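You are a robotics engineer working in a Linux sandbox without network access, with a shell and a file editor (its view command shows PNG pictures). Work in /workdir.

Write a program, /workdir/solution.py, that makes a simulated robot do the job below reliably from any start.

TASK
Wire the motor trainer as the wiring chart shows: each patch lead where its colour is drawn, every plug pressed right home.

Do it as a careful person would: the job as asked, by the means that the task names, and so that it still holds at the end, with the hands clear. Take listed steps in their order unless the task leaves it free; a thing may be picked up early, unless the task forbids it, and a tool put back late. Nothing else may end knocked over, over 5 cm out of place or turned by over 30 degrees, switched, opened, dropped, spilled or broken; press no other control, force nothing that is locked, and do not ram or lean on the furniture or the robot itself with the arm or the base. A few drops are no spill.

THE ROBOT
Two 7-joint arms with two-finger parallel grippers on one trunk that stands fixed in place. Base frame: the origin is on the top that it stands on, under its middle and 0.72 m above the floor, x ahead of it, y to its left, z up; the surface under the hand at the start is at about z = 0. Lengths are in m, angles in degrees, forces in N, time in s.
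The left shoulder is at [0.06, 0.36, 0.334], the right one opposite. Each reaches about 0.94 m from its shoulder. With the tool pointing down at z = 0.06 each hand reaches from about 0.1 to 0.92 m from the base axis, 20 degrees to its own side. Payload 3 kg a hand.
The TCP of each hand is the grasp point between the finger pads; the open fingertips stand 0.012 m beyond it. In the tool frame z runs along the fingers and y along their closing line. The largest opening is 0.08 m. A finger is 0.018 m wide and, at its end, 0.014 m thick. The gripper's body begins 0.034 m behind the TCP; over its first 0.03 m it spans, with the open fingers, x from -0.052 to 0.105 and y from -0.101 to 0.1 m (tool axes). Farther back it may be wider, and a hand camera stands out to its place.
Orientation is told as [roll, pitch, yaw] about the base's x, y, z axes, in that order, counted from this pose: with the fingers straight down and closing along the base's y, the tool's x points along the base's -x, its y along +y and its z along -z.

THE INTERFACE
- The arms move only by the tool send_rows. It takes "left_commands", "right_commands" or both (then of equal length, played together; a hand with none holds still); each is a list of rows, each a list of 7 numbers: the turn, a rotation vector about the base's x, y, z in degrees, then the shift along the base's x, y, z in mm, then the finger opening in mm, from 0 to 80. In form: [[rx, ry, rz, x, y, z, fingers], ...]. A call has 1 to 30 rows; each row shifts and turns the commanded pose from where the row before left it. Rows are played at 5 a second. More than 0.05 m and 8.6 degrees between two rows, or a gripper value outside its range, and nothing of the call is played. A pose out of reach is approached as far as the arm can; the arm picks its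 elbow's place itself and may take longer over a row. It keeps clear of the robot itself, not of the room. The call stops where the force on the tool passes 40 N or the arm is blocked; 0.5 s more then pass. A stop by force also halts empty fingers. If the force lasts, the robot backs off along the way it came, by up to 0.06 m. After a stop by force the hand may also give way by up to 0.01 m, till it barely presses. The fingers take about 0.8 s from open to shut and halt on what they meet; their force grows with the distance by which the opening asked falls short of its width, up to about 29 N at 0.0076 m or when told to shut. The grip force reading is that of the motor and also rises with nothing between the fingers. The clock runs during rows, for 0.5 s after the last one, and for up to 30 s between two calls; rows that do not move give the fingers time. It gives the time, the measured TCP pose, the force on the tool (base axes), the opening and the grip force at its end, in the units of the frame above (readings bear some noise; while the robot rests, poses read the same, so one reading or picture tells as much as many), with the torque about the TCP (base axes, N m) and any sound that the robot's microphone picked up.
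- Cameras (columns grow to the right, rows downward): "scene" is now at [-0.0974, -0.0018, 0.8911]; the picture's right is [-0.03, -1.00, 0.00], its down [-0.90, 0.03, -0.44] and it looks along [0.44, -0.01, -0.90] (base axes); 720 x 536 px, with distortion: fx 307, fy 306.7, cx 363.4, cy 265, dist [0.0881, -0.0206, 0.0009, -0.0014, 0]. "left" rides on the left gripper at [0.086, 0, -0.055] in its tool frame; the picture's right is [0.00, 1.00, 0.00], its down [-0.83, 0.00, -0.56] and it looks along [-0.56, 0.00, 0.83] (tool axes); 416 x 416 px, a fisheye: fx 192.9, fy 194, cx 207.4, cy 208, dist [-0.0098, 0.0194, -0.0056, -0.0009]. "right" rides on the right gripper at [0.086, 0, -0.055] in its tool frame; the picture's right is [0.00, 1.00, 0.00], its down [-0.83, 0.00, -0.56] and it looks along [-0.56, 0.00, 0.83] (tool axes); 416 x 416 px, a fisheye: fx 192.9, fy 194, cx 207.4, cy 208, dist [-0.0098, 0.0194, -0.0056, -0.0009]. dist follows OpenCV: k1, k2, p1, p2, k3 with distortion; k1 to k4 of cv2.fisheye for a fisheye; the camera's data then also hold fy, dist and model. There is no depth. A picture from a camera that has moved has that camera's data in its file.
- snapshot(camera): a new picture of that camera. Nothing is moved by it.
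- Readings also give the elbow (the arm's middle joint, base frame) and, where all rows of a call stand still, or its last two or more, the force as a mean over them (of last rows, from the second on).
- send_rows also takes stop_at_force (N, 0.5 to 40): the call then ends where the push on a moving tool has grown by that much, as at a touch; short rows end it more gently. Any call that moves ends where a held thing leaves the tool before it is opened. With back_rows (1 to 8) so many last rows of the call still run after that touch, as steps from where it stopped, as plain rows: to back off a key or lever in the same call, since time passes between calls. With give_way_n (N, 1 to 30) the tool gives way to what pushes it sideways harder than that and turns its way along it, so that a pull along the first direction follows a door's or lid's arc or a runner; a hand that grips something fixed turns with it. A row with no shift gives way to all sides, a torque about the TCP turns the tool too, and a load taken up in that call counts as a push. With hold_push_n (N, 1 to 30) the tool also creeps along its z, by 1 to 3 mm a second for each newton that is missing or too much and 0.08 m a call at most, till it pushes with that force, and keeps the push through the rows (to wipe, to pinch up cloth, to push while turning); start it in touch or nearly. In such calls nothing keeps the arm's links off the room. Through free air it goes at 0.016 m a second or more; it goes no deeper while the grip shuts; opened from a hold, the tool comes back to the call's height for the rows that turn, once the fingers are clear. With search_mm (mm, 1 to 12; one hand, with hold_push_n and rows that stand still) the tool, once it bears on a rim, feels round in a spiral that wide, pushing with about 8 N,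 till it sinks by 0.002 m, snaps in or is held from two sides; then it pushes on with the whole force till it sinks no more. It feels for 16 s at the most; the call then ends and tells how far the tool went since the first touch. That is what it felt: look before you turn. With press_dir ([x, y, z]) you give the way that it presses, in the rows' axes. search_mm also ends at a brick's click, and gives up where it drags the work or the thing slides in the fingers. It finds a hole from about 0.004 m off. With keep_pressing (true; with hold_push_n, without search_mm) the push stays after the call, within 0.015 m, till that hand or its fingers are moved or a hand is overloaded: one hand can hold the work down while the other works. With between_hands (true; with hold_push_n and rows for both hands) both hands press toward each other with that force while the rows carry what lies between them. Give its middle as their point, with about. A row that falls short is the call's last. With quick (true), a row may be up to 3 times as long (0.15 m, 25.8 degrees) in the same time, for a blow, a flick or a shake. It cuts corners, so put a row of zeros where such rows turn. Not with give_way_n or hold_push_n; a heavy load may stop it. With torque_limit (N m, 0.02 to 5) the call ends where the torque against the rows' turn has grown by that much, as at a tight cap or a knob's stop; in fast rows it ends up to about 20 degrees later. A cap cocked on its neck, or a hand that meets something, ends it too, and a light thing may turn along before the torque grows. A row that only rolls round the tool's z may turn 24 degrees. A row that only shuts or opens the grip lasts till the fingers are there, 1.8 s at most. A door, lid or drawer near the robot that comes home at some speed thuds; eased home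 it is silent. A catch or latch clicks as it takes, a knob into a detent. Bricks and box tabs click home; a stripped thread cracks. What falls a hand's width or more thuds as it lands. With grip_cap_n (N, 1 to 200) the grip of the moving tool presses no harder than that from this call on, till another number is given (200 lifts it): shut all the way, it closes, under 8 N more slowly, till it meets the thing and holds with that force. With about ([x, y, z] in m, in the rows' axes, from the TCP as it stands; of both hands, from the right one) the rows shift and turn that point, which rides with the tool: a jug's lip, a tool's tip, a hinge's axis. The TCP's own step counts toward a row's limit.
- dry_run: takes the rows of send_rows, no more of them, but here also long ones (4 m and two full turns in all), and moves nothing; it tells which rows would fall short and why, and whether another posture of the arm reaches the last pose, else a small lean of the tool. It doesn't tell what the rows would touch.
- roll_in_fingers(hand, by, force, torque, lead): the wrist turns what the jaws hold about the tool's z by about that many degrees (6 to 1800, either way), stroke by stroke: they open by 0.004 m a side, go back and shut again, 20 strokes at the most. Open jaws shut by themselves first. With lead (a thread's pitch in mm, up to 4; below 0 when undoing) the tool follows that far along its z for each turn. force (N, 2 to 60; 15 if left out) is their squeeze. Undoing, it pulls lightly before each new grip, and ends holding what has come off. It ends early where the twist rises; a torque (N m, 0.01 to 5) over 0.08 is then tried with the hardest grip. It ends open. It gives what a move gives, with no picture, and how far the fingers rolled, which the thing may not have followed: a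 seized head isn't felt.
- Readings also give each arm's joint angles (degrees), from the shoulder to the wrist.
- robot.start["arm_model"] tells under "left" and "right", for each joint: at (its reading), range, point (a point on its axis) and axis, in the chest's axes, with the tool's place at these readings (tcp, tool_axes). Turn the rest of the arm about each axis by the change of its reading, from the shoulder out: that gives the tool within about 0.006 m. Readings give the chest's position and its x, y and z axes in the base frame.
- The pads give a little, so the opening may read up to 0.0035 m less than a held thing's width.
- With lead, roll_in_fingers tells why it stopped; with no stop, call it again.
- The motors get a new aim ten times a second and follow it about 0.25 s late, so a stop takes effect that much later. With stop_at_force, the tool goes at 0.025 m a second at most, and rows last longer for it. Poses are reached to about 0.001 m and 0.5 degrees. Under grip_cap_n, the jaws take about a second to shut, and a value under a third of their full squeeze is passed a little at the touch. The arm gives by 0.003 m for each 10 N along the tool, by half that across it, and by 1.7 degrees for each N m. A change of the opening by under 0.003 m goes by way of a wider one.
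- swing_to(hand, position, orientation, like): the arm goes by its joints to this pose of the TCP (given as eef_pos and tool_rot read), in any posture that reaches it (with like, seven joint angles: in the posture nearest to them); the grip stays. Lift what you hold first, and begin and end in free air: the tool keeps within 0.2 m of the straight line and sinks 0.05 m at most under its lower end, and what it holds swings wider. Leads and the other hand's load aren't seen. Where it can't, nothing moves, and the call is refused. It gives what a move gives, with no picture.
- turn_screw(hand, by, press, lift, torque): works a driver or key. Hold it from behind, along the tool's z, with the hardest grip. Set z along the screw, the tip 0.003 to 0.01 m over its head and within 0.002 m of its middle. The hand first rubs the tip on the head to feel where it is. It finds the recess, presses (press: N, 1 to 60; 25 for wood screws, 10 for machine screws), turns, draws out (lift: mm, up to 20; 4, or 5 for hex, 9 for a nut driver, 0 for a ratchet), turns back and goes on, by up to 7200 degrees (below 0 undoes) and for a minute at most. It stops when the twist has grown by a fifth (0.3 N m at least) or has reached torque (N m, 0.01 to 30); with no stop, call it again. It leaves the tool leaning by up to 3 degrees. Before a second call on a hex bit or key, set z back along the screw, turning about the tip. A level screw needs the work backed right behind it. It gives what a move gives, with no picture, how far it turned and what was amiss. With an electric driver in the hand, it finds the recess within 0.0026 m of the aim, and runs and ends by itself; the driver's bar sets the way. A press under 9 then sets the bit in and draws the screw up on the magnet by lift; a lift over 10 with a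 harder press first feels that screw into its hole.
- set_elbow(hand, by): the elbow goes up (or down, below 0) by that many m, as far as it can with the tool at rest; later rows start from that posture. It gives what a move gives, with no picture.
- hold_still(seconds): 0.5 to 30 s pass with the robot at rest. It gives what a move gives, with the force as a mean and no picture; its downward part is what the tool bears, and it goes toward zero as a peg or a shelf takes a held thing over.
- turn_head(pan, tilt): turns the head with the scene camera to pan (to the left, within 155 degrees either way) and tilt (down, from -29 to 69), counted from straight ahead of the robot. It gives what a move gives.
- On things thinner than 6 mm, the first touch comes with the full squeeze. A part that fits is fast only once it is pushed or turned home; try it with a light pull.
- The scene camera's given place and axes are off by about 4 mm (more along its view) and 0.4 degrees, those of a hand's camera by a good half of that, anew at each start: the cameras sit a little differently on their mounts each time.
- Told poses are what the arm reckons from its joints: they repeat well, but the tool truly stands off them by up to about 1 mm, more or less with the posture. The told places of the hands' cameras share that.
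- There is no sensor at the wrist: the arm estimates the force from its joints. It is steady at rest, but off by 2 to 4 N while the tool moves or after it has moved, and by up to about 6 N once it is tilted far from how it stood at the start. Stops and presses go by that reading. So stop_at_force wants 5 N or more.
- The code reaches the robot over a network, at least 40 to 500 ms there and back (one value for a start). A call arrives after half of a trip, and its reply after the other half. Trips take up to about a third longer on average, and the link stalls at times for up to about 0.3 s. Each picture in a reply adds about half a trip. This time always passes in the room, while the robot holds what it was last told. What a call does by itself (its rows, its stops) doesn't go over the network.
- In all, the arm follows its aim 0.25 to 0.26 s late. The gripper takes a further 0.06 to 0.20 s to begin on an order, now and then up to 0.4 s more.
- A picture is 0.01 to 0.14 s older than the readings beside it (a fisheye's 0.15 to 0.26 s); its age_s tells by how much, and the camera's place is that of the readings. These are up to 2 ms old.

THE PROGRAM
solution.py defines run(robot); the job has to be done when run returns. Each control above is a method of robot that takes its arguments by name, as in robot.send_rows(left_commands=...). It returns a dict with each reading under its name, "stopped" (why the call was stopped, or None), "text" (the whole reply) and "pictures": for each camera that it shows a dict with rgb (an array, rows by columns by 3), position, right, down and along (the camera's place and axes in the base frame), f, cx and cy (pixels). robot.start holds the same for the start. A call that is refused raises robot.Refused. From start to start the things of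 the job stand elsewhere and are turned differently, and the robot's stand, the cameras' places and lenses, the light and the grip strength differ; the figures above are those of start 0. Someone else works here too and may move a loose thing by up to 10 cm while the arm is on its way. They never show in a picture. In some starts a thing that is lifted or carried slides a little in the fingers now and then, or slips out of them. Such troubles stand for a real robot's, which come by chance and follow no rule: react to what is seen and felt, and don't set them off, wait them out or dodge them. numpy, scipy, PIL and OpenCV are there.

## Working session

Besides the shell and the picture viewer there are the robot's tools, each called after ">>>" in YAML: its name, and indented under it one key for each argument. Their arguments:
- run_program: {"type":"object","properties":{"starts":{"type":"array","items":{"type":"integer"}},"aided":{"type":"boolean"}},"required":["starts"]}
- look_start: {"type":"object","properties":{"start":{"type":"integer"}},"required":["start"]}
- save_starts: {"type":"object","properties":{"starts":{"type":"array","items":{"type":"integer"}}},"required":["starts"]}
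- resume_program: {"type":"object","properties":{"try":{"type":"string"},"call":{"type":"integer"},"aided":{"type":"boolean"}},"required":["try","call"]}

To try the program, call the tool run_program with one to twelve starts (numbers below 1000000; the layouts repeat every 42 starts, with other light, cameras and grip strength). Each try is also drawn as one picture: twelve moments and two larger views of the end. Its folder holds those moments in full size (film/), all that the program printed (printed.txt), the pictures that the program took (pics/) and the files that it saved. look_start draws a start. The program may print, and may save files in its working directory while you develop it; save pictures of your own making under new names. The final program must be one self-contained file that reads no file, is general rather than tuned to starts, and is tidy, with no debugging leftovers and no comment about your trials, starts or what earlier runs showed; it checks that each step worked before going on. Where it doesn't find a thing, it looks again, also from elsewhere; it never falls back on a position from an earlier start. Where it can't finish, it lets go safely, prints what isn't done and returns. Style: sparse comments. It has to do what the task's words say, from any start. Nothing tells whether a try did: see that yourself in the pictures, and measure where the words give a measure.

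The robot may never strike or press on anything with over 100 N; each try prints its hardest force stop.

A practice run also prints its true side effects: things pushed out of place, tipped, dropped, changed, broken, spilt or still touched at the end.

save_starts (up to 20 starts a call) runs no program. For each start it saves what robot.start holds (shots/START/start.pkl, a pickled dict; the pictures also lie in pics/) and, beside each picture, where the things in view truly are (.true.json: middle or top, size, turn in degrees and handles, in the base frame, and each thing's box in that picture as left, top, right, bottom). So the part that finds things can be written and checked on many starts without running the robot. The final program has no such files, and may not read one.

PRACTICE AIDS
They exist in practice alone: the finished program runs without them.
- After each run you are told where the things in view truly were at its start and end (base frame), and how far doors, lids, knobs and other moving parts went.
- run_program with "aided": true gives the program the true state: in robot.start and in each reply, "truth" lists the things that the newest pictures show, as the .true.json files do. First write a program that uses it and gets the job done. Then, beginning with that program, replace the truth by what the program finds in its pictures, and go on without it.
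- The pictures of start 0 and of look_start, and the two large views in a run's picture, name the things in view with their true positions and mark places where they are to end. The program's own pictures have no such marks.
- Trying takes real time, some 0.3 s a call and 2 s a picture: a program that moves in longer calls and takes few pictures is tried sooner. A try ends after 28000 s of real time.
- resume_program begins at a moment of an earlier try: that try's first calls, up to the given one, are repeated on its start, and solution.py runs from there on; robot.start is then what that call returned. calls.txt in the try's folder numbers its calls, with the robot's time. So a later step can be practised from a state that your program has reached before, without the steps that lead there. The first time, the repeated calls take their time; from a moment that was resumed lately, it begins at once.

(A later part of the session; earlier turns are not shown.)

```bash
cd /workdir && cat src/b_vision.py
```

```text
def ramp(x, low, high):
    return np.clip((x - low) / (high - low), 0, 1)


def climb(score, x, spread, rounds=12, n=120):
    """Maximises a score that takes many guesses at once."""
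    rng = np.random.default_rng(1)
    x, spread = np.array(x, float), np.array(spread, float)
    shape, best = np.diag(spread), x
    for _ in range(rounds):
        guesses = x + rng.normal(size=(n, len(x))) @ shape
        guesses[0], guesses[1] = x, best
        values = score(guesses)
        top = guesses[np.argsort(-values)[:n // 8]]
        best, value = top[0], values.max()
        steps = top - x
        cover = 0.3 * shape.T @ shape + 0.7 * steps.T @ steps / len(top) + np.diag(0.01 * spread + 1e-9) ** 2
        x, shape = top.mean(0), np.linalg.cholesky(cover).T
    return best, value


def box_depth(origin, rays, low, high):
    """How far rays go until they enter a box, and through which pair of faces."""
    rays = np.where(np.abs(rays) < 1e-6, 1e-6, rays)
    a, b = (np.asarray(low) - origin) / rays, (np.asarray(high) - origin) / rays
    enter, leave = np.minimum(a, b), np.maximum(a, b).min(-1)
    depth = enter.max(-1)
    return np.where((depth < leave) & (depth > 0), depth, np.inf), enter.argmax(-1)


class Camera:
    """What is learnt about one camera: how it sits on its mount and what it shows as white."""

    def __init__(self):
        self.mount = np.zeros(6)
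        self.white = np.ones(3)
        self.grid = None


class View:
    """A picture with its geometry. `robot` holds the spheres of the arms when it was taken."""

    def __init__(self, picture, camera, robot):
        self.picture, self.camera, self.robot = picture, camera, robot
        self.rgb = picture["rgb"].astype(np.float32)
        self.fisheye = picture.get("model") == "fisheye"
        self.f = np.array([picture["f"], picture.get("fy", picture["f"])])
        self.centre = np.array([picture["cx"], picture["cy"]])
        self.dist = np.array(picture.get("dist", [0] * 5), float)
        self.maps, self.depth, self.dark, self.printed = {}, None, None, None
        self.place(camera.mount)

    def place(self, mount):
        axes = np.array([self.picture[k] for k in ("right", "down", "along")])
        self.position = self.picture["position"] + mount[:3] @ axes
        self.axes = Rotation.from_rotvec(mount[3:]).as_matrix().T @ axes
        return self

    def bend(self, q):
        d = self.dist
        if self.fisheye:
            r = norm(q[..., :2]) + 1e-12
            t = np.arctan2(r, q[..., 2])
            s = t * t
            return q[..., :2] * (t * (1 + s * (d[0] + s * (d[1] + s * (d[2] + s * d[3])))) / r)[..., None]
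        a, b = np.moveaxis(q[..., :2] / np.maximum(q[..., 2:], 1e-3), -1, 0)
        s = a * a + b * b
        m = np.minimum(s, 3)
        k = 1 + m * (d[0] + m * (d[1] + m * d[4]))
        return np.stack([a * k + 2 * d[2] * a * b + d[3] * (s + 2 * a * a),
                         b * k + 2 * d[3] * a * b + d[2] * (s + 2 * b * b)], -1)

    def project(self, P):
        return self.bend((P - self.position) @ self.axes.T) * self.f + self.centre

    def local_rays(self, uv):
        want = (np.asarray(uv, float) - self.centre) / self.f
        guess = want
        for _ in range(6):
            r = norm(guess)[..., None] + 1e-12
            q = np.concatenate([guess * np.sin(r) / r, np.cos(r)] if self.fisheye else [guess, 1 + 0 * r], -1)
            guess = guess + want - self.bend(q)
        return unit(q)

    def rays(self, uv):
        return self.local_rays(uv) @ self.axes

    def read(self, image, P):
        uv = np.clip(self.project(P), -5, 2000).astype(np.float32)
        flat = uv.reshape(-1, 2)
        padded = np.resize(flat, (len(flat) // 256 + 1, 256, 2))
        values = cv2.remap(image, padded[..., 0], padded[..., 1], cv2.INTER_LINEAR)
        return values.reshape(-1, *image.shape[2:])[:len(flat)].reshape(*uv.shape[:-1], *image.shape[2:])

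    def blot(self, image, centres, radii, values):
        """Paints balls into an image."""
        ring = np.radians(np.arange(0, 360, 20))
        for centre, radius, value in zip(*np.broadcast_arrays(np.arange(len(centres)), radii, values)):
            way = centres[centre] - self.position
            away = norm(way)
            if away > 1.1 * radius and way @ self.axes[2] > away * (0.05 if self.fisheye else 0.3):
                a, b = frame(way, self.axes[0] + 0.3 * self.axes[1]).T[:2]
                rim = np.cos(ring)[:, None] * a + np.sin(ring)[:, None] * b
                rim = centres[centre] + rim * radius / np.sqrt(1 - (radius / away) ** 2)
                outline = np.clip(self.project(rim), -3000, 3000).round().astype(np.int32)
                cv2.fillConvexPoly(image, outline, float(value))

    def survey(self, room):
        """Works out for each pixel how far off the known things are, and where they are dark or printed."""
        height, width = self.rgb.shape[:2]
        if self.camera.grid is None:
            pixels = np.stack(np.meshgrid(np.arange(width), np.arange(height)), -1)
            self.camera.grid = self.local_rays(pixels).astype(np.float32)
        rays = self.camera.grid[::2, ::2] @ self.axes
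        board, dark = np.full(rays.shape[:2], np.inf), np.zeros(rays.shape[:2], bool)
        if room.chart is not None:
            foot, axes = room.chart_frame()
            half = CHART_WIDTH / 2
            board = box_depth((self.position - foot) @ axes, rays @ axes,
                              (0.008, -half, -0.02), (CHART_HEIGHT, half, -0.003))[0]
        depth = np.minimum(board, 9)
        if room.trainer is not None:
            origin, local = room.in_trainer_frame(self.position), rays @ turn(Z, room.trainer[2])
            low, high = TRAINER_HALF * [-1, -1, 0], TRAINER_HALF
            depth = np.minimum(depth, box_depth(origin, local, low, high)[0])
            reach, face = box_depth(origin, local, low - 0.0015, high + 0.0015)
            dark = np.isfinite(reach) & (face != 2)
        self.depth, self.dark, self.printed = (
            cv2.resize(a.astype(np.float32), (width, height), interpolation=cv2.INTER_NEAREST)
            for a in (depth, dark, board == depth))
        if room.trainer is not None:
            self.blot(self.dark, room.on_trainer(LAYOUT), 0.0075, 1)
        centres, radii = self.robot
        away = norm(centres - self.position)
        order = np.argsort(-away)
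        self.blot(self.depth, centres[order], radii[order], away[order])
        self.dark[self.depth < cv2.resize(depth, (width, height), interpolation=cv2.INTER_NEAREST) - 0.001] = 1
        if self.fisheye:
            self.depth[self.camera.grid[..., 2] < 0.49] = 0
        self.maps = {}
        return self

    def sees(self, P, slack=0.002):
        return self.read(self.depth, P) > norm(P - self.position) - slack

    def shade(self):
        if "shade" not in self.maps:
            rgb = self.rgb / self.camera.white.astype(np.float32)
            value = rgb.max(2)
            a, b = rgb[..., 0] - (rgb[..., 1] + rgb[..., 2]) / 2, 0.866 * (rgb[..., 1] - rgb[..., 2])
            bright = np.percentile(value[self.depth > 0][::7], 85)
            self.maps["shade"] = np.degrees(np.arctan2(b, a)), np.hypot(a, b) / (value + 8), value / bright
        return self.maps["shade"]

    def likeness(self, colour):
        """From -1 to 1: how much each pixel has that colour. 0 where the picture cannot tell."""
        if colour not in self.maps:
            hue, saturation, value = self.shade()
            if colour == "black":
                ground = cv2.morphologyEx(value, cv2.MORPH_CLOSE, np.ones((29, 29), np.uint8)) + 0.01
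                like = ramp(value / np.minimum(ground, 0.75), 0.8, 0.42) * ramp(saturation, 0.4, 0.26)
                sheen = 2 * int(0.6 / max(self.position[2], 0.13)) + 1
                like = cv2.morphologyEx(like, cv2.MORPH_CLOSE, cv2.getStructuringElement(cv2.MORPH_ELLIPSE, (sheen, sheen)))
                like = np.minimum(like, 1 - 0.5 * self.dark)
            else:
                centre, full = HUES[colour]
                off = (hue - centre + 180) % 360 - 180
                below, above = {"red": (25, 11), "orange": (11, 12), "yellow": (13, 25)}.get(colour, (25, 25))
                like = ramp(off, -below - 3, 3 - below) * ramp(off, above + 3, above - 3)
                like *= ramp(saturation, 0.22 if colour == "blue" else 0.1, 0.9 * full) * ramp(value, 0.12, 0.22)
            self.maps[colour] = (2 * like - 1).astype(np.float32)
        return self.maps[colour]


def pieces_by(view, colour, other):
    """Into how many pieces a lead is cut where it meets another in a close picture."""
    parts = {}
    for name in (colour, other):
        like = np.where((view.depth > 0.07) & (view.printed == 0), view.likeness(name), -1)
        labels = cv2.connectedComponents((like > 0.1).astype(np.uint8))[1]
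        core = cv2.erode((like > 0.5).astype(np.uint8), np.ones((2, 2), np.uint8))
        parts[name] = labels * (np.bincount(labels.ravel(), core.ravel()) > 12)[labels]
    near = cv2.dilate((parts[other] > 0).astype(np.uint8), np.ones((7, 7), np.uint8)) > 0
    count = np.count_nonzero(np.unique(parts[colour][near]))
    return min(count, 1.5) if colour == "black" else count  # shadows pass for black


def over_socket(view, socket, colour):
    """How much of the place of a seated plug shows the bare face behind it, and how much the plug's colour."""
    side = unit(np.cross(Z, socket - view.position))
    P = np.array([socket + up * Z + by * side for up in np.arange(0.012, 0.027, 0.002) for by in (-0.002, 0, 0.002)])
    _, saturation, value = view.shade()
    bare = ramp(view.read(value, P), 0.4, 0.6) * ramp(view.read(saturation, P), 0.3, 0.2)
    return np.mean([bare, view.read(view.likeness(colour), P) > 0] * view.sees(P), 1)


def flat_grid(xs, ys, z):
    return np.stack(np.meshgrid(xs, ys, [z], indexing="ij"), -1)[:, :, 0]


def place_layout(pose):
    return np.c_[LAYOUT, np.zeros(len(LAYOUT))] @ turn(Z, pose[2]).T + [pose[0], pose[1], RING_TOP]


def find_trainer(view):
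    """The pose (x, y, yaw) at which the twelve sockets fall on dark spots, or None."""
    step, pad = 0.002, 70
    xs, ys = np.arange(0.1, 0.68, step), np.arange(-0.35, 0.38, step)
    grey = np.log(view.read(view.rgb, flat_grid(xs, ys, RING_TOP)).max(2) + 10)
    spots = cv2.morphologyEx(grey, cv2.MORPH_BLACKHAT, np.ones((13, 13), np.uint8))
    spots = cv2.GaussianBlur(spots, (0, 0), 2.0) - cv2.GaussianBlur(spots, (0, 0), 5.0)
    spots = np.pad(np.sqrt(np.clip(spots, 0, 0.25)), pad)
    best, pose = 2.6, None
    for yaw in np.arange(-36, 36.1, 1.5):
        offsets = np.round(place_layout((0, 0, yaw))[:, :2] / step).astype(int) + pad
        total = sum(spots[i:i + len(xs), j:j + len(ys)] for i, j in offsets)
        i, j = np.unravel_index(total.argmax(), total.shape)
        if total[i, j] > best:
            best, pose = total[i, j], np.array([xs[i], ys[j], yaw])
    return pose


def find_socket(view, near):
    """The middle of the dark ring next to `near`, or None if it is not seen whole."""
    steps = np.arange(-30, 31) * 0.0004
    patch = flat_grid(steps, steps, 0)
    radius, grey = norm(patch), view.rgb.max(2)
    for turns in range(5):
        values = view.read(grey, near + patch)
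        light = np.percentile(values, 80) + 1
        weight = np.maximum(ramp(values, 0.8 * light, 0.5 * light), (radius < 0.004) * (turns > 1))
        weight = weight * (radius < (0.011 if turns < 2 else 0.0083)) + 1e-9
        near = near + (patch * weight[..., None]).sum((0, 1)) / weight.sum()
    whole = 6.3 < np.sqrt(weight.sum() * 0.16 / np.pi) < 7.6 and view.sees(near + patch[::10, ::10] * 0.6, 0.02).all()
    return near if whole else None


def calibrate(views, trainer):
    """Finds the mount of the views' camera and the trainer's pose. Returns the pose, or None."""
    camera = views[0].camera
    x = np.r_[camera.mount, trainer]
    for _ in range(2):
        seen = []
        for view in views:
            view.place(x[:6])
            found = [(i, find_socket(view, P)) for i, P in enumerate(place_layout(x[6:]))]
            seen += [(view, [i for i, P in found if P is not None],
                      view.project(np.reshape([P for _, P in found if P is not None], (-1, 3))))]
        if sum(len(which) >= 5 for _, which, _ in seen) < min(3, len(views)):
            return None

        def errors(x):
            sockets = place_layout(x[6:])
            pixels = [(view.place(x[:6]).project(sockets[which]) - uv).ravel() for view, which, uv in seen]
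            return np.concatenate(pixels + [0.3 * x[:3] / 0.004, 0.3 * x[3:6] / 0.008])

        fit = least_squares(errors, x, loss="soft_l1", f_scale=0.3, x_scale=[0.001] * 8 + [0.3])
        x = fit.x
    if np.median(np.abs(fit.fun)) > 0.6:
        return None
    camera.mount = x[:6]
    for view in views:
        view.place(camera.mount)
    return x[6:]


def learn_white(view, room):
    face = room.on_trainer(flat_grid(np.linspace(-0.07, 0.05, 20), np.linspace(-0.1, 0.1, 20), 0)[..., :2])
    white = np.median(view.read(view.rgb, face).reshape(-1, 3), 0) + 1
    view.camera.white = white / white.mean()


def chart_dots(poses):
    """The twelve dots for each chart pose (x, y, yaw)."""
    up = CHART_MIDDLE + CHART_SCALE * LAYOUT[:, 0]
    lean, yaw = np.radians(CHART_LEAN), np.radians(poses[:, 2:])
    back, left = up * np.sin(lean), CHART_SCALE * LAYOUT[:, 1]
    return np.stack([poses[:, :1] + back * np.cos(yaw) - left * np.sin(yaw),
                     poses[:, 1:2] + back * np.sin(yaw) + left * np.cos(yaw), up * np.cos(lean) + 0 * yaw], -1)


def find_chart(view):
    """The pose at which the chart's dots fall on spots of ink, or None."""
    size = 0.0085 * view.f[0] / norm(view.position - [0.55, 0, 0.14])
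    ink = -np.log((view.rgb / view.camera.white).min(2) + 20).astype(np.float32)
    spots = cv2.GaussianBlur(ink, (0, 0), 0.7 * size) - cv2.GaussianBlur(ink, (0, 0), 1.6 * size)
    spots = np.sqrt(np.clip(spots, 0, 0.25))

    def score(poses):
        return view.read(spots, chart_dots(poses)).mean(1)

    poses = np.stack(np.meshgrid(np.arange(0.38, 0.64, 0.007), np.arange(-0.2, 0.3, 0.007),
                                 np.arange(-36, 37, 4.0)), -1).reshape(-1, 3)
    starts = poses[np.argsort(-score(poses))[:3]]
    pose, value = max((climb(score, start, (0.004, 0.004, 2)) for start in starts), key=lambda fit: fit[1])
    return pose if value > 0.28 else None


def read_chart(view, pose):
    """The two sockets of each colour, or None if the dots are not plain to see."""
    dots = chart_dots(pose[None])[0]
    around = np.array([(0, 0, 0), (0, 1, 0), (0, -1, 0), (0.5, 0, 0.87), (-0.5, 0, -0.87)]) * 0.002
    likeness = np.array([view.read(view.likeness(c), dots[:, None] + around).mean(1) for c in COLOURS])
    slots, chosen = linear_sum_assignment(-np.repeat(likeness, 2, 0))
    if (likeness[slots // 2, chosen] <= likeness.max(0)[chosen] - 1e-6).any() or likeness.max(0).min() < -0.4:
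        return None
    return {colour: [NAMES[j] for j in chosen[2 * i:2 * i + 2]] for i, colour in enumerate(COLOURS)}


def plug_outline():
    """Points on a plug's outline: along, across, rim bulge, outward (across, along), weight."""
    rows = [(a, s * RADIUS, 0, s, 0, 0.46 / 12) for a in np.linspace(-0.002, 0.002 - BODY, 6) for s in (-1, 1)]
    for angle in np.radians([30, 55, 125, 150]):
        rows += [(0, RADIUS * np.cos(angle), RADIUS * np.sin(angle), 0.5 * np.cos(angle), 1, 0.34 / 4)]
    rows += [(-BODY - a, s * 0.003, 0, s, 0, 0.2 / 4) for a in (0.0045, 0.007) for s in (-1, 1)]
    return np.array(rows).T


OUTLINE = plug_outline()


def plug_evidence(clues, F, U, blur=0.0):
    """How well plugs with faces F and pins along U fit the clues (pairs of a view and a likeness).

    Gives the sum of the evidence and the most that it could be for what is in sight.
    """
    along, across, bulge, out_across, out_along, weight = (a[:, None] for a in OUTLINE)
    spine = F[:, None] + along * U[:, None]
    total, most = 0, 0
    for view, like in clues:
        sight = spine - view.position
        pixel = norm(sight)[..., None] / view.f[0]
        sight = unit(sight)
        side = unit(np.cross(U[:, None], sight))
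        ahead = np.cross(sight, side)
        end_on = np.abs((sight * U[:, None]).sum(2, keepdims=True))
        edge = spine + across * side + bulge * end_on * ahead
        step = np.maximum(blur, np.clip(1.3 * pixel, 0.0009, 0.003)) * (out_across * side + out_along * ahead)
        core = spine + 0.4 * across * side - 0.002 * out_along * ahead
        inner, outer, core = view.read(like, np.stack([edge - step, edge + step, core]))
        seen = view.sees(edge) * weight[:, 0] * np.minimum(0.0014 / pixel[..., 0], 1)
        total = total + (seen * (0.4 * (inner - outer) + 0.3 * core - 0.1 - 0.5 * end_on[..., 0] ** 8)).sum(1)
        most = most + seen.sum(1)
    return total, most


def cord_evidence(clues, F, U):
    """From -1 to 1: whether a cord leaves the rear end rather than the pin."""
    total, most = 0, 1e-6
    for view, like in clues:
        side = unit(np.cross(U, F - view.position))[:, None]
        for along, sign in ((-0.040, 1), (-0.046, 1), (0.012, -1), (0.021, -1)):
            P = (F + along * U)[:, None] + side * np.linspace(-1, 1, 5)[:, None] * (0.003 if sign > 0 else 0.002)
            seen = view.sees(P[:, 2])
            total, most = total + sign * seen * view.read(like, P).max(1), most + seen
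    return total / most


def tilted(u, angles):
    """Directions turned from u sideways and upward by small angles (radians)."""
    up, side = frame(u, Z if abs(u[2]) < 0.9 else X).T[:2]
    return unit(u + angles[:, :1] * side + angles[:, 1:] * up)


class Plug:
    def __init__(self, face, pin, score=0.0):
        self.face, self.pin, self.score = face, pin, score

    def at(self, along):
        return self.face + np.multiply.outer(along, self.pin)

    @property
    def middle(self):
        return self.at(-BODY / 2)


def resting(room, F, U):
    """Favours plugs that lie on the table or the trainer, and forbids plugs inside them."""
    ends = F[:, None] + np.array([PIN, 0, -BODY])[:, None] * U[:, None]
    over = np.minimum(ends[..., 2], room.trainer_distance(ends))
    over = over - np.array([0.002, RADIUS, RADIUS]) * np.sqrt(1.0001 - U[:, 2:] ** 2)
    lowest = over.min(1)
    return np.minimum(lowest, 0) * 60 - 0.1 * ramp(lowest, 0, 0.008) - 0.1 * ramp(np.abs(U[:, 2]), 0, 0.5)


def fit_plug(clues, plug, room):
    def unpack(x):
        U = tilted(plug.pin, x[:, 3:])
        return plug.middle + x[:, :3] + U * BODY / 2, U

    def score(x, blur):
        return plug_evidence(clues, *unpack(x), blur)[0] + resting(room, *unpack(x))

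    x, _ = climb(lambda x: score(x, 0.002), np.zeros(5), [0.002] * 3 + [0.15] * 2, 5, 80)
    x, _ = climb(lambda x: score(x, 0), x, [0.001] * 3 + [0.08] * 2, 7, 80)
    F, U = unpack(x[None])
    total, most = plug_evidence(clues, F, U)
    score = total / np.maximum(most + 0.1, 0.8) + resting(room, F, U) + 0.15 * (cord_evidence(clues, F, U) - 0.7)
    return Plug(F[0], U[0], float(score[0]))


def thick_spots(clues, room, within, heights):
    """Points at these heights where the colour is as thick as a plug's body."""
    seeds = []
    for view, like in clues:
        row, column = np.nonzero((like > 0.3) & (view.depth > 0.07))
        rays = view.camera.grid[row, column] @ view.axes
        rays = rays[rays[:, 2] < -0.15]
        P = view.position + rays[:, None] * ((heights - view.position[2]) / rays[:, 2:])[..., None]
        seeds.append(P[view.sees(P)])
    P = np.concatenate(seeds)
    P = P[np.unique(np.round(P / 0.003), axis=0, return_index=True)[1]]
    P = P[within(P) & (room.distance(P) > 0.002)]
    ring = np.exp(2j * np.pi * np.arange(8) / 8)
    star = np.r_[0, 0.003 * ring[::2], 0.012 * ring][:, None]
    total, most = np.zeros(len(P)), 0.3 if len(heights) < 3 else 1.0
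    for view, like in clues:
        side = unit(np.cross(P - view.position, view.axes[1]))
        up = unit(np.cross(P - view.position, side))
        values = view.read(like, P[:, None] + star.real * side[:, None] + star.imag * up[:, None])
        seen = view.sees(P)
        total, most = total + seen * (values[:, :5].mean(1) - np.maximum(values[:, 5:].mean(1) + 0.3, 0)), most + seen
    thick, picked = total / most, []
    while len(picked) < 40 and len(P) and thick.max() > 0.1:
        picked.append(P[thick.argmax()])
        thick[norm(P - picked[-1]) < 0.007] = -9
    return picked


def find_plugs(views, colour, room, within, count=2, known=()):
    """Loose plugs of a colour other than the known ones. `within` tells for points whether to look there."""
    clues = [(view, np.minimum(view.likeness(colour), 1 - view.printed)) for view in views]

    def explain(plug):
        for view, like in clues:
            blank = np.zeros_like(like)
            view.blot(blank, plug.at(np.linspace(-0.003, -BODY, 8)), 0.0065, 1)
            like[blank > 0] = np.minimum(like[blank > 0], 0)

    for plug in known:
        explain(plug)
    level = [turn(Z, yaw) @ X for yaw in range(0, 360, 12)]
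    steep = [turn(Z, yaw) @ turn(Y, dip) @ X for dip, step in ((0, 20), (30, 24), (-30, 24), (60, 45))
             for yaw in range(0, 360, step)] + [-Z]
    searches = [(np.array([RADIUS, SOCKET_TOP + RADIUS]), level, 0.55)]
    if len(views) > 1:
        searches.append((np.arange(0.008, 0.12, 0.004), steep, 0.45))
    plugs = []
    for heights, ways, enough in searches:
        spots = thick_spots(clues, room, within, heights) if len(plugs) < count else []
        if not spots:
            continue
        U = np.tile(ways, (len(spots) * 3, 1))
        F = np.repeat(spots * 3, len(ways), 0) + U * np.repeat([0.009, 0.014, 0.019], len(U) // 3)[:, None]
        total, most = plug_evidence(clues, F, U, 0.0025)
        value = total / (most + 0.3) + np.maximum(resting(room, F, U), -0.25) + 0.1 * cord_evidence(clues, F, U)
        middles, fits = F - U * BODY / 2, []
        while len(fits) < 2 * count + 2 and value.max() > 0.15:
            i = value.argmax()
            fits.append(fit_plug(clues, Plug(F[i], U[i]), room))
            for middle, pin in ((middles[i], U[i]), (fits[-1].middle, fits[-1].pin)):
                value[(norm(middles - middle) < 0.012) & (U @ pin > -0.3)] = -9
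        for plug in sorted(fits, key=lambda p: -p.score):
            total, most = plug_evidence(clues, plug.face[None], plug.pin[None])
            if len(plugs) < count and min(plug.score, total[0] / (most[0] + 1e-6) + 0.1) > enough:
                plugs.append(plug)
                explain(plug)
    return plugs


def find_cord(views, colour, room, rng):
    """Straight pieces of cord that lie on the table or the trainer, as stand-ins for plugs."""
    x, y, _ = room.trainer
    P = flat_grid(np.arange(0.1, x + 0.26, 0.002), y + np.arange(-0.44, 0.4, 0.002), 0.002).reshape(-1, 3)
    P[room.trainer_distance(P) < 0, 2] += SOCKET_TOP
    seen = np.array([view.sees(P) for view in views])
    likeness = np.array([view.read(np.minimum(view.likeness(colour), -view.printed + 1), P) for view in views])
    P = P[(seen.sum(0) > 1) & (np.where(seen, likeness, 1).min(0) > 0.05)]
    pieces = []
    for point in rng.permutation(P)[:200]:
        near = P[norm(P - point) < 0.013]
        middle = near.mean(0)
        if len(near) > 10 and len(pieces) < 24 and all(norm(middle - piece.at(0.012)) > 0.012 for piece in pieces):
            sizes, axes = np.linalg.eigh(np.cov(near.T))
            if sizes[1] < 0.002 ** 2 and sizes[2] > 0.006 ** 2:
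                pieces += [Plug(middle + 0.0025 * Z - 0.012 * way, way) for way in (axes[:, 2], -axes[:, 2])]
    return pieces
```

```bash
cd /workdir && sed -n 1,480p src/d_task.py
```

```text
PARKED = np.radians([25, -20, -90, 103, -18, 82, 0])
HOLD = 0.021
CELL = 0.0015
Grasp = namedtuple("Grasp", "cost hand q p R gap down plug")


def holding(held, face, pin, side):
    """The tool pose that puts a held plug at (face, pin), with the fingers closing along `side`."""
    R = frame(pin, side) @ frame(held.pin, Y).T
    return face - R @ held.face, R


def moved(plug, p, R):
    return Plug(p + R @ plug.face, R @ plug.pin, plug.score)


def relative(plug, p, R):
    return Plug((plug.face - p) @ R, plug.pin @ R, plug.score)


def finger_corners(gap):
    return np.array([(x, s * y, 0.012) for x in (-0.009, 0.009) for s in (-1, 1) for y in (gap / 2, gap / 2 + 0.014)])


UPRIGHT = Plug(HOLD * Z, Z)


class Job(Mover):
    def __init__(self, robot):
        super().__init__(robot)
        self.cameras = {name: Camera() for name in ("scene", *HANDS)}
        self.wiring = {}
        self.trainer_for = {}
        self.loose = {colour: [] for colour in COLOURS}
        self.ground = None
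        self.strewn = {}
        self.views = []
        self.held = {}
        self.width = {}
        self.missed = []
        self.tries = Counter()
        self.misses = Counter()
        self.relaid = Counter()
        self.doubtful = set()

    # Looking

    def view_of(self, picture, name):
        arms = [self.arms[h].spheres(self.joints(h)[None], self.gap(h)) for h in HANDS]
        robot = np.concatenate([centres[0] for centres, _ in arms]), np.concatenate([radii for _, radii in arms])
        return View(picture, self.cameras[name], robot).survey(self.room)

    def look(self, name):
        reply = self.robot.snapshot(camera=name)
        self.listen(reply)
        return self.view_of(reply["pictures"][name], name)

    def parked(self, hand):
        return norm(self.pose(hand)[0] - self.arms[hand].fk(PARKED[None])[0][0]) < 0.02

    def park(self, hand):
        if not self.parked(hand):
            self.swing(hand, PARKED, floor=0.2)

    def look_from(self, hand, q):
        self.park(OTHER[hand])
        self.swing(hand, q, floor=0.17)
        self.settle(hand)
        return self.look(hand)

    def viewpoint(self, target, away=0.24, along=-Z, earlier=()):
        """A hand and a posture from which its camera sees the target well, and not as it was seen before."""
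        poses, costs = [], []
        for _ in range(300):
            sight = unit(along + np.r_[self.rng.normal(size=2) * 0.35, 0])
            R = frame(sight, heading(self.rng.uniform(0, 360))) @ turn(Y, self.rng.uniform(0, 28))
            eye = target - away * sight
            while self.room.trainer_distance(eye - R @ EYE) < (0.09 if self.room.filled else 0.04):
                eye -= 0.01 * sight
            if self.room.distance(target + np.linspace(0.2, 1, 10)[:, None] * (eye - target)).min() > 0.003:
                repeat = max([0] + [1 - norm(unit(target - view.position) - sight) / 0.5 for view in earlier])
                poses.append((eye - R @ EYE, R))
                costs.append(8 * (1 - sight @ unit(along)) + 2 * (1 + R[2, 2]) + 0.4 * R[0, 0] + 3 * repeat
                             + 20 * (norm(eye - target) - away))
        order = np.argsort(costs)
        for batch in (order[:10], order[10:40], order[40:120]):
            best = (np.inf, None, None)
            for hand in HANDS if len(batch) else ():
                Q, cost = self.postures(hand, [poses[i] for i in batch], other=PARKED)
                cost += np.array(costs)[batch] + 0.5 * self.parked(hand)
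                if cost.min() < best[0]:
                    best = (cost.min(), hand, Q[cost.argmin()])
            if best[1]:
                return best[1:]
        raise Trouble("no place to look from")

    def study(self):
        """Finds the trainer and the chart, reads the chart and measures the cameras on the sockets."""
        room = self.room
        view = self.view_of(self.robot.start["pictures"]["scene"], "scene")
        for head in (None, None, (0, 60), (10, 52), (-10, 66)):
            room.trainer = find_trainer(view)
            if room.trainer is not None:
                learn_white(view, room)
            room.chart = find_chart(view)
            if self.parked("left") and room.trainer is not None and room.chart is not None:
                self.wiring = read_chart(view.survey(room), room.chart)
                if self.wiring:
                    break
            for hand in HANDS:
                if room.chart is None:
                    self.shift(hand, Z * max(0.36 - self.pose(hand)[0][2], 0))
                self.park(hand)
            if head:
                self.now = self.robot.turn_head(pan=head[0], tilt=head[1])
            view = self.look("scene")
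        else:
            raise Trouble("the trainer or its chart could not be made out")
        for hand in HANDS:
            self.measure_camera(hand)
        room.trainer = np.mean(list(self.trainer_for.values()), 0)
        x, y, _ = room.trainer
        self.ground = flat_grid(np.arange(0.04, x + 0.26, CELL), y + np.arange(-0.46, 0.4, CELL), 0.003)
        self.ground[room.trainer_distance(self.ground) < 0, 2] += SOCKET_TOP
        self.strewn = {colour: np.zeros(self.ground.shape[:2], bool) for colour in COLOURS}
        for side in (1, -1):
            self.views = self.views[-1:]
            self.survey(room.on_trainer((-0.06, 0.23 * side), 0), away=0.27)
            for colour in COLOURS:
                if len(self.loose[colour]) < 2:
                    self.loose[colour] += self.search(colour, self.loose[colour])

    def measure_camera(self, hand):
        side = 1 if hand == "left" else -1
        views = []
        for yaw, pitch, height in ((0, 20, 0.17), (-60 * side, 20, 0.15), (0, 0, 0.15), (80 * side, 20, 0.15),
                                   (30, 10, 0.2), (-30, 10, 0.2), (0, 25, 0.14)):
            poses = []
            for change in (0, 15, -15, 30, -30):
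                R = turn(Z, self.room.trainer[2] + yaw + change) @ turn(Y, pitch) @ DOWN
                for back in (0.01 + 0.002 * (20 - pitch), -0.02):
                    poses.append((self.room.on_trainer((0, 0), height) - back * unit(R[:, 0] * [1, 1, 0]), R))
            Q, cost = self.postures(hand, poses, other=PARKED)
            cost += 0.15 * np.arange(len(poses))
            if np.isfinite(cost.min()):
                views.append(self.look_from(hand, Q[cost.argmin()]))
            if len(views) >= 4:
                seen = find_trainer(views[0])
                pose = calibrate(views, self.room.trainer if seen is None else seen)
                if pose is not None:
                    self.room.trainer = self.trainer_for[hand] = pose
                    learn_white(views[0], self.room)
                    self.views = [views[0].survey(self.room)]
                    return
        raise Trouble(f"the {hand} camera does not show the sockets")

    def survey(self, target, **options):
        view = self.look_from(*self.viewpoint(target, earlier=self.views, **options))
        self.views = self.views[-2:] + [view]
        self.note_cords(view)

    def note_cords(self, view):
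        """Marks where each colour lies. Black cannot be told from the trainer's print and dark sides."""
        near = norm(self.ground - view.position) < 0.36
        near[near] = view.sees(self.ground[near], 0.004)
        for colour in COLOURS:
            marks = np.zeros(near.shape, np.uint8)
            marks[near] = view.read(view.likeness(colour), self.ground[near]) > (0.1 if colour == "black" else -0.3)
            if colour == "black":
                marks[self.room.trainer_distance(self.ground) < 0.012] = 0
            _, parts, stats, _ = cv2.connectedComponentsWithStats(marks)
            lead = stats[:, cv2.CC_STAT_AREA] > (70 if colour == "black" else 8)
            lead[parts[cv2.distanceTransform(marks, cv2.DIST_L2, 3) > 7]] = False
            self.strewn[colour][near] = (lead[parts] & (marks > 0))[near]

    def inspect(self):
        """Looks at the sockets from three sides and notes which hold their plugs.

        A plug that was heard to pop out and is not missing may stand loose in any of the sockets.
        """
        views, known = [], set(self.room.filled)
        for along in ((0.25, -0.75, -1), (0.7, 0, -1), (0.25, 0.75, -1)):
            with suppress(Trouble):
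                place = self.viewpoint(self.room.on_trainer((0, 0)), 0.24, np.array(along), views)
                views.append(self.look_from(*place))
        for colour, names in self.wiring.items():
            for name in names:
                socket = self.room.socket(name)
                shares = [over_socket(v, socket, colour) for v in views if unit(v.position - socket)[2] < 0.93]
                bare, coloured = np.mean(shares or [(0, 0)], 0)
                note(name, colour, round(bare, 2), len(shares), round(coloured, 2))
                if bare > 0.35:
                    self.room.filled.pop(name, None)
                elif bare < 0.1 and coloured > 0.2:
                    self.room.filled[name] = colour
        filled = set(self.room.filled)
        self.doubtful |= filled if self.pops > len(known - filled) else filled - known
        self.views, self.pops = views, 0

    def seated(self, colour):
        return [name for name in self.wiring[colour] if name in self.room.filled]

    def cord_length(self, colour):
        return max(CORD, 2.25 * norm(np.subtract(*(SOCKETS[name] for name in self.wiring[colour]))))

    def hanging(self, colour):
        """The height at which a lead is carried with its other plug hanging clear of everything."""
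        return self.cord_length(colour) + 0.17

    def search(self, colour, known=()):
        seated = [Plug(self.room.socket(name), -Z) for name in self.seated(colour)]
        known = [*known, *seated]

        def within(P):
            away = self.room.trainer_distance(P)
            ok = (np.abs(self.room.in_trainer_frame(P)[:, 1] + 0.01) < 0.43) & (P[:, 0] > 0.04)
            ok &= (away < np.where(P[:, 2] < 0.03, 0.45, 0.09)) & (self.room.reserve(P) > -0.015)
            for plug in known:
                ok &= norm(P - plug.middle) < self.cord_length(colour) + 0.06
            return ok

        return find_plugs(self.views, colour, self.room, within, 2 - len(known), known)

    def locate(self, colour):
        """Looks for a lead's loose plugs, first where they were last seen and then all round."""
        seated = self.seated(colour)
        places = [self.room.on_trainer(xy, z) for xy, z in (
            ((-0.03, 0.22), 0), ((-0.03, -0.22), 0), ((0, 0), 0.04), ((-0.17, 0), 0), ((0.08, 0.2), 0),
            ((0.08, -0.2), 0), ((-0.12, 0.35), 0), ((-0.1, -0.33), 0))]
        marks = self.ground[self.strewn[colour]]
        if self.loose[colour]:
            last = np.mean([plug.middle for plug in self.loose[colour]], 0) * [1, 1, 0]
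        else:
            last = np.median(marks, 0) if len(marks) else places[0]
        if seated:
            socket = self.room.socket(seated[0]) * [1, 1, 0]
            last = socket + unit(last - socket) * min(norm(last - socket), 0.85 * self.cord_length(colour))
        found = []
        for target in [last, last] + sorted(places, key=lambda place: norm(place - last)):
            if found:
                target = found[0].middle
            try:
                self.survey(target)
            except Trouble:
                continue
            before, found = found, self.search(colour)
            if any(norm(a.middle - b.middle) < 0.015 for a, b in product(found, before)):
                break
        self.loose[colour] = found
        return found

    def lies_on(self, upper, lower):
        """Looks closely at where two leads meet, if they do. The lower one shows in more pieces."""
        near = cv2.dilate(self.strewn[lower].astype(np.uint8), np.ones((7, 7), np.uint8)) > 0
        contact = self.ground[near & self.strewn[upper]]
        if len(contact) > 2:
            with suppress(Trouble):
                middle = contact[norm(contact - contact.mean(0)).argmin()]
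                view = self.look_from(*self.viewpoint(middle, away=0.14))
                note("CROSS", upper, pieces_by(view, upper, lower), lower, pieces_by(view, lower, upper))
                return pieces_by(view, lower, upper) > pieces_by(view, upper, lower)
        return False

    # Picking up

    def grasp_poses(self, colour, plug, towing):
        """Ways to take a plug from the side that leave room for the fingers, with their costs."""
        u = plug.pin
        if not towing and u[2] < -0.4 and min(plug.at(PIN)[2], self.room.trainer_distance(plug.at(PIN))) < 0.012:
            return []
        downward = frame(u, -Z if abs(u[2]) < 0.97 else X)[:, 0]
        rolls = [0] if plug.at(0.01)[2] < 0.009 else [0, 15, -15, 35, -35, 60, -60, 90, -90]
        if towing:
            styles = list(product((1, -1), (0, -12, -24, -36, 12, 24, 36, 48)))
        else:
            styles = [(1, lean) for lean in (0, -10, -20, -32, 6, 12, 20)] + [(-1, lean) for lean in (-8, -18, -32)]
        rows = []
        for roll, (way, lean), bite in product(rolls, styles, (0.007, 0.0054, 0.0044, 0.0036, 0.003)):
            down = turn(u, roll) @ downward
            c, s = np.cos(np.radians(lean)), np.sin(np.radians(lean))
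            R = frame(c * down + s * u, way * u)
            lowest = plug.face + (bite - 0.012 * c - 0.009 * abs(s)) * down
            spots = [(0.003 + 0.009 * c - 0.012 * s + (bite + RADIUS) * max(s / c, 0), (0.022, 0.015, 0.01))]
            spots += [(along - 0.009 * s, (0.024, 0.017)) for along in (-0.006, -0.02) if towing]
            cost = abs(lean) / 25 + abs(roll) / 60 + (0.007 - bite) * 100 + (0 if towing or way > 0 else 0.5)
            rows += [(cost + (gaps[0] - gap) * 50 + 0.4 * (towing and along > 0), lowest + along * u, R, gap, down)
                     for along, gaps in spots for gap in gaps]
        others = [other.at(np.arange(0.012, -0.03, -0.004)) for plugs in self.loose.values() for other in plugs
                  if 0.006 < norm(other.middle - plug.middle) < 0.1]
        others = np.concatenate(others + [np.full((1, 3), 9.0)])
        cords = self.ground[np.any([self.strewn[c] & (c != colour and not self.seated(c)) for c in COLOURS], 0)]
        cords = cords[norm(cords - plug.face) < 0.06]
        shapes = {gap: (hand_spheres(gap)[FINGERS], finger_corners(gap)) for gap in {row[3] for row in rows}}
        cost, p, R, gap = (np.array([row[i] for row in rows]) for i in range(4))
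        balls, corners = (np.array([shapes[g][i] for g in gap]) for i in range(2))
        P, tips = (p[:, None] + a[..., :3] @ np.swapaxes(R, 1, 2) for a in (balls, corners))
        floor = np.minimum(tips[..., 2], self.room.trainer_distance(tips)).min(1)
        free = (self.room.distance(P) - balls[..., 3]).min(1)
        beside = (norm(P[:, :, None] - others).min(2) - balls[..., 3] - RADIUS).min(1)
        local = np.abs((cords - p[:, None]) @ R)
        caught = ((local[..., 0] < 0.01) & (local[..., 1] < gap[:, None] / 2 + 0.014) & (local[..., 2] < 0.014)).sum(1)
        cost += np.maximum(0.003 - beside, 0) * 200 + 2 * ramp(caught, 2, 12)
        for point in self.missed:
            cost += 2.5 * (norm(p - point) < 0.009)
        cost[(floor < 0.0007) | (free < 0.0012) | (beside < -0.001)] = np.inf
        best = {}
        for i in np.argsort(cost)[:np.isfinite(cost).sum()]:
            best.setdefault(R[i].tobytes(), (cost[i], *rows[i][1:]))
        return list(best.values())

    def plan_grasp(self, colour, plug, hands, towing=False):
        options = self.grasp_poses(colour, plug, towing)[:24]
        best = None
        for hand in hands if options else ():
            Q, costs = self.postures(hand, [o[1:3] for o in options], gap=0.022, other=PARKED)
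            costs += [o[0] for o in options]
            for i in np.argsort(costs)[:np.isfinite(costs).sum()]:
                _, p, R, gap, down = options[i]
                q = self.follow(hand, Q[i], p - 0.06 * down, R)
                if q is not None and self.clearance(hand, q[None], gap, PARKED)[0] > 0.003:
                    if best is None or costs[i] < best.cost:
                        best = Grasp(costs[i], hand, q, p, R, gap, down, plug)
                    break
        return best

    def aim_at(self, colour, grasp, towing):
        """Takes a last look from just above the plug and corrects the grasp."""
        hand = grasp.hand
        for _ in range(3):
            self.go_above(grasp)
            self.settle(hand)
            view = self.look(hand)
            clues = [(v, v.likeness(colour)) for v in self.views[-2:] + [view]]
            plug = fit_plug(clues, grasp.plug, self.room)
            total, most = plug_evidence(clues[-1:], plug.face[None], plug.pin[None])
            if total[0] < (0.3 if colour == "black" else 0.45) * max(most[0], 0.5):
                self.views = [view]
                self.loose[colour] = self.search(colour)
                if not self.loose[colour]:
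                    raise Trouble(f"the {colour} plug is not where it was")
                plug = min(self.loose[colour], key=lambda p: norm(p.face - grasp.plug.face))
            self.loose[colour] = [p for p in self.loose[colour] if norm(p.middle - plug.middle) > 0.01] + [plug]
            before, grasp = grasp, self.plan_grasp(colour, plug, [hand], towing)
            if grasp is None:
                self.missed.append(before.p)
                raise Trouble(f"no room to take the {colour} plug")
            if norm(grasp.p - before.p) < 0.015 and np.abs(grasp.q - before.q)[3:].max() < 0.5:
                return grasp
        self.go_above(grasp)
        return grasp

    def go_above(self, grasp):
        self.park(OTHER[grasp.hand])
        if abs(self.opening[grasp.hand] - grasp.gap) > 0.001:
            self.grip(grasp.hand, grasp.gap)
        self.swing(grasp.hand, grasp.q, floor=0.17)

    def pick(self, colour, grasp, height, by_cord=False):
        hand, plug = grasp.hand, grasp.plug
        self.views = []
        self.missed.append(grasp.p)
        self.line(hand, grasp.p - 0.022 * grasp.down, grasp.R, grasp.gap)
        if self.line(hand, grasp.p, stop_at_force=7):
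            if norm(self.pose(hand)[0] - grasp.p) > 0.0037:
                raise Trouble(f"the fingers met something beside the {colour} plug")
            self.shift(hand, -0.0004 * grasp.down)
        width = self.width[hand] = self.grip(hand, 0)
        held = relative(plug, *self.pose(hand))
        by_pin = held.face @ held.pin < -0.005
        least, most = (0.001, 0.0052) if by_cord or by_pin else (0.008, 0.0135)
        if not least < width < most:
            raise Trouble(f"the {colour} plug was missed")
        self.missed.pop()
        self.loose[colour] = [other for other in self.loose[colour] if other is not plug]
        self.held[hand] = Plug(held.face * [1, 0, 1], unit(held.pin * [1, 0, 1]))
        self.shift(hand, -0.04 * grasp.down)
        self.rise(hand, height)
        self.check_hold(hand)

    def drag_by_cord(self, colour):
        """Draws a lead whose plugs cannot be taken to a better place, by the cord next to one of them."""
        marks = self.ground[self.strewn[colour]]
        target = np.median(marks, 0) if len(marks) > 60 else self.room.on_trainer((0, 0))
        if self.loose[colour]:
            target = self.rng.choice([plug.at(-0.08) for plug in self.loose[colour]])
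        self.views = []
        for _ in range(3):
            self.survey(target, away=0.22)
        found = self.search(colour)
        if len(found) > len(self.loose[colour]):
            self.loose[colour] = found
            return
        grasps = [self.plan_grasp(colour, piece, HANDS) for piece in find_cord(self.views, colour, self.room, self.rng)]
        if not any(grasps):
            raise Trouble(f"the {colour} lead cannot be taken anywhere")
        ends = np.array([plug.face for plug in self.loose[colour]] or [target])
        grasp = min(filter(None, grasps), key=lambda grasp: grasp.cost + 20 * norm(ends - grasp.p).min())
        self.go_above(grasp)
        self.pick(colour, grasp, 0.14, by_cord=True)
        held, end = self.held[grasp.hand], (ends[norm(ends - grasp.p).argmin()] - grasp.p) @ grasp.R
        way = np.sign(end @ held.pin) * held.pin
        self.held[grasp.hand] = Plug(held.at(0.012) + min(norm(end), 0.08) * way, way)
        self.loose[colour] = []
        self.put_down(colour, grasp.hand)
        self.shed(grasp.hand)

    def check_hold(self, hand):
        if self.gap(hand) < 0.001:
            del self.held[hand]
            raise Trouble("a plug slipped out of the fingers")
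        if abs(self.gap(hand) - self.width[hand]) > 0.002:
            raise Trouble("a plug slid in the fingers")

    # Laying down

    def tether(self, colour):
        """The point that the far end of the cord is tied to, and how far from it a hand may go."""
        if self.seated(colour):
            return dict(anchor=self.room.socket(self.seated(colour)[0]) + 0.045 * Z,
                        reach=self.cord_length(colour) - 0.04)
        return {}

    def good_places(self, colour, places, ahead=0.03):
        """Of pairs of a cost and a lying plug, yields the plugs that are clear of things and easy to take."""
        cords = np.any([self.strewn[c] for c in COLOURS if c != colour], 0)
        free = cv2.distanceTransform((~cords).astype(np.uint8), cv2.DIST_L2, 3) * CELL
        ranked = []
        for cost, plug in places:
            P = plug.at(np.arange(ahead, -0.05, -0.01))
            if self.room.on_bench(P) and self.room.distance(P).min() > 0.03:
                i, j = np.round((P - self.ground[0, 0])[:, :2] / CELL).astype(int).T
                ranked.append((cost + 3 * ramp(free[i, j], 0.035, 0.005).mean(), plug))
        ranked = sorted(ranked, key=lambda pair: pair[0])
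        for first in range(0, 100, 20):
            grasps = [(cost, self.plan_grasp(colour, plug, HANDS)) for cost, plug in ranked[first:first + 20]]
            rated = [(cost + grasp.cost, grasp.plug) for cost, grasp in grasps if grasp]
            yield from (plug for _, plug in sorted(rated, key=lambda pair: pair[0]))

    def resting_places(self, colour, hand, hangs):
        """Places to lay the held plug, with their costs. A lead that hangs free may be laid out any way round."""
        here, tether = moved(self.held[hand], *self.pose(hand)), self.tether(colour)
        root = self.loose[colour][0].at(-BODY) if self.loose[colour] else here.at(-0.15)
        root = here.face if hangs else tether.get("anchor", root)
        farthest = 0.7 if hangs else self.cord_length(colour) - (0.06 if tether else -0.12)
        for _ in range(4000 if hangs else 500):
            way, bend, away = heading(self.rng.uniform(0, 360)), self.rng.uniform(-1, 1), self.rng.uniform(0.1, farthest)
            plug = Plug(root * [1, 1, 0] + away * way + RADIUS * Z, turn(Z, bend * (180 if hangs else 60)) @ way)
            track = np.linspace(plug.at(-0.22) if hangs else here.face * [1, 1, 0], plug.face, 8)
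            cost = 4 * norm(plug.face - here.face) + 0.3 * norm(plug.pin - here.pin) + (0 if hangs else bend ** 2)
            cost += ramp(norm((plug.face - self.arms[hand].points[1])[:2]), 0.38, 0.28)
            sideways = np.abs(self.room.in_trainer_frame(track)[:, 1])
            cost += ramp(sideways[-1], 0.28, 0.38) + (not tether and self.room.trainer_distance(track).min() < 0)
            if not hangs or (sideways[0] < 0.27 and self.room.on_bench(track) and self.room.distance(track).min() > 0.03):
                yield cost, plug

    def put_down(self, colour, hand):
        """Lays the held plug where it is easy to take by its pin. The cord trails behind, on the hand's lower side."""
        held, tether = self.held[hand], self.tether(colour)
        height = max(self.pose(hand)[0][2] * (not tether), 0.12)
        hangs = height > self.cord_length(colour) + 0.04
        for place in self.good_places(colour, self.resting_places(colour, hand, hangs)):
            side = np.cross(Z, place.pin)
            poses = [holding(held, place.face, turn(side, dip) @ place.pin, sign * side)
                     for dip in sorted(range(-90, 91, 15), key=abs) for sign in (-1, 1)]
            p, R = next((pose for pose in poses if pose[1][2, 2] < -0.8), min(poses, key=lambda pose: pose[1][2, 2]))
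            ends = np.r_[finger_corners(0.02), held.at(np.array([PIN, 0, -BODY]))] @ R.T + p
            p = p + Z * (0.002 - (ends[:, 2] - np.r_[[0] * 8, 0.002, RADIUS, RADIUS]).min())
            (q,), (cost,) = self.postures(hand, [(p, R)], gap=0.02, other=PARKED)
            descent = [(p + (0.015 + up * (height - p[2] - 0.015)) * Z - 0.2 * hangs * back * place.pin, R)
                       for up, back in ((1, 1), (0.65, 1), (0.4, 0.6), (0.2, 0.2), (0, 0))]
            q = self.lead_in(hand, descent, q, gap=0.02) if np.isfinite(cost) else None
            if q is not None and self.travel(hand, q, floor=height - 0.05, **tether):
                self.through(hand, descent[1:], step=0.02)
                self.line(hand, p, stop_at_force=7)
                self.loose[colour].append(place)
                self.let_go(hand, 0.14)
                return
        raise Trouble(f"no place to lay the {colour} plug")
```

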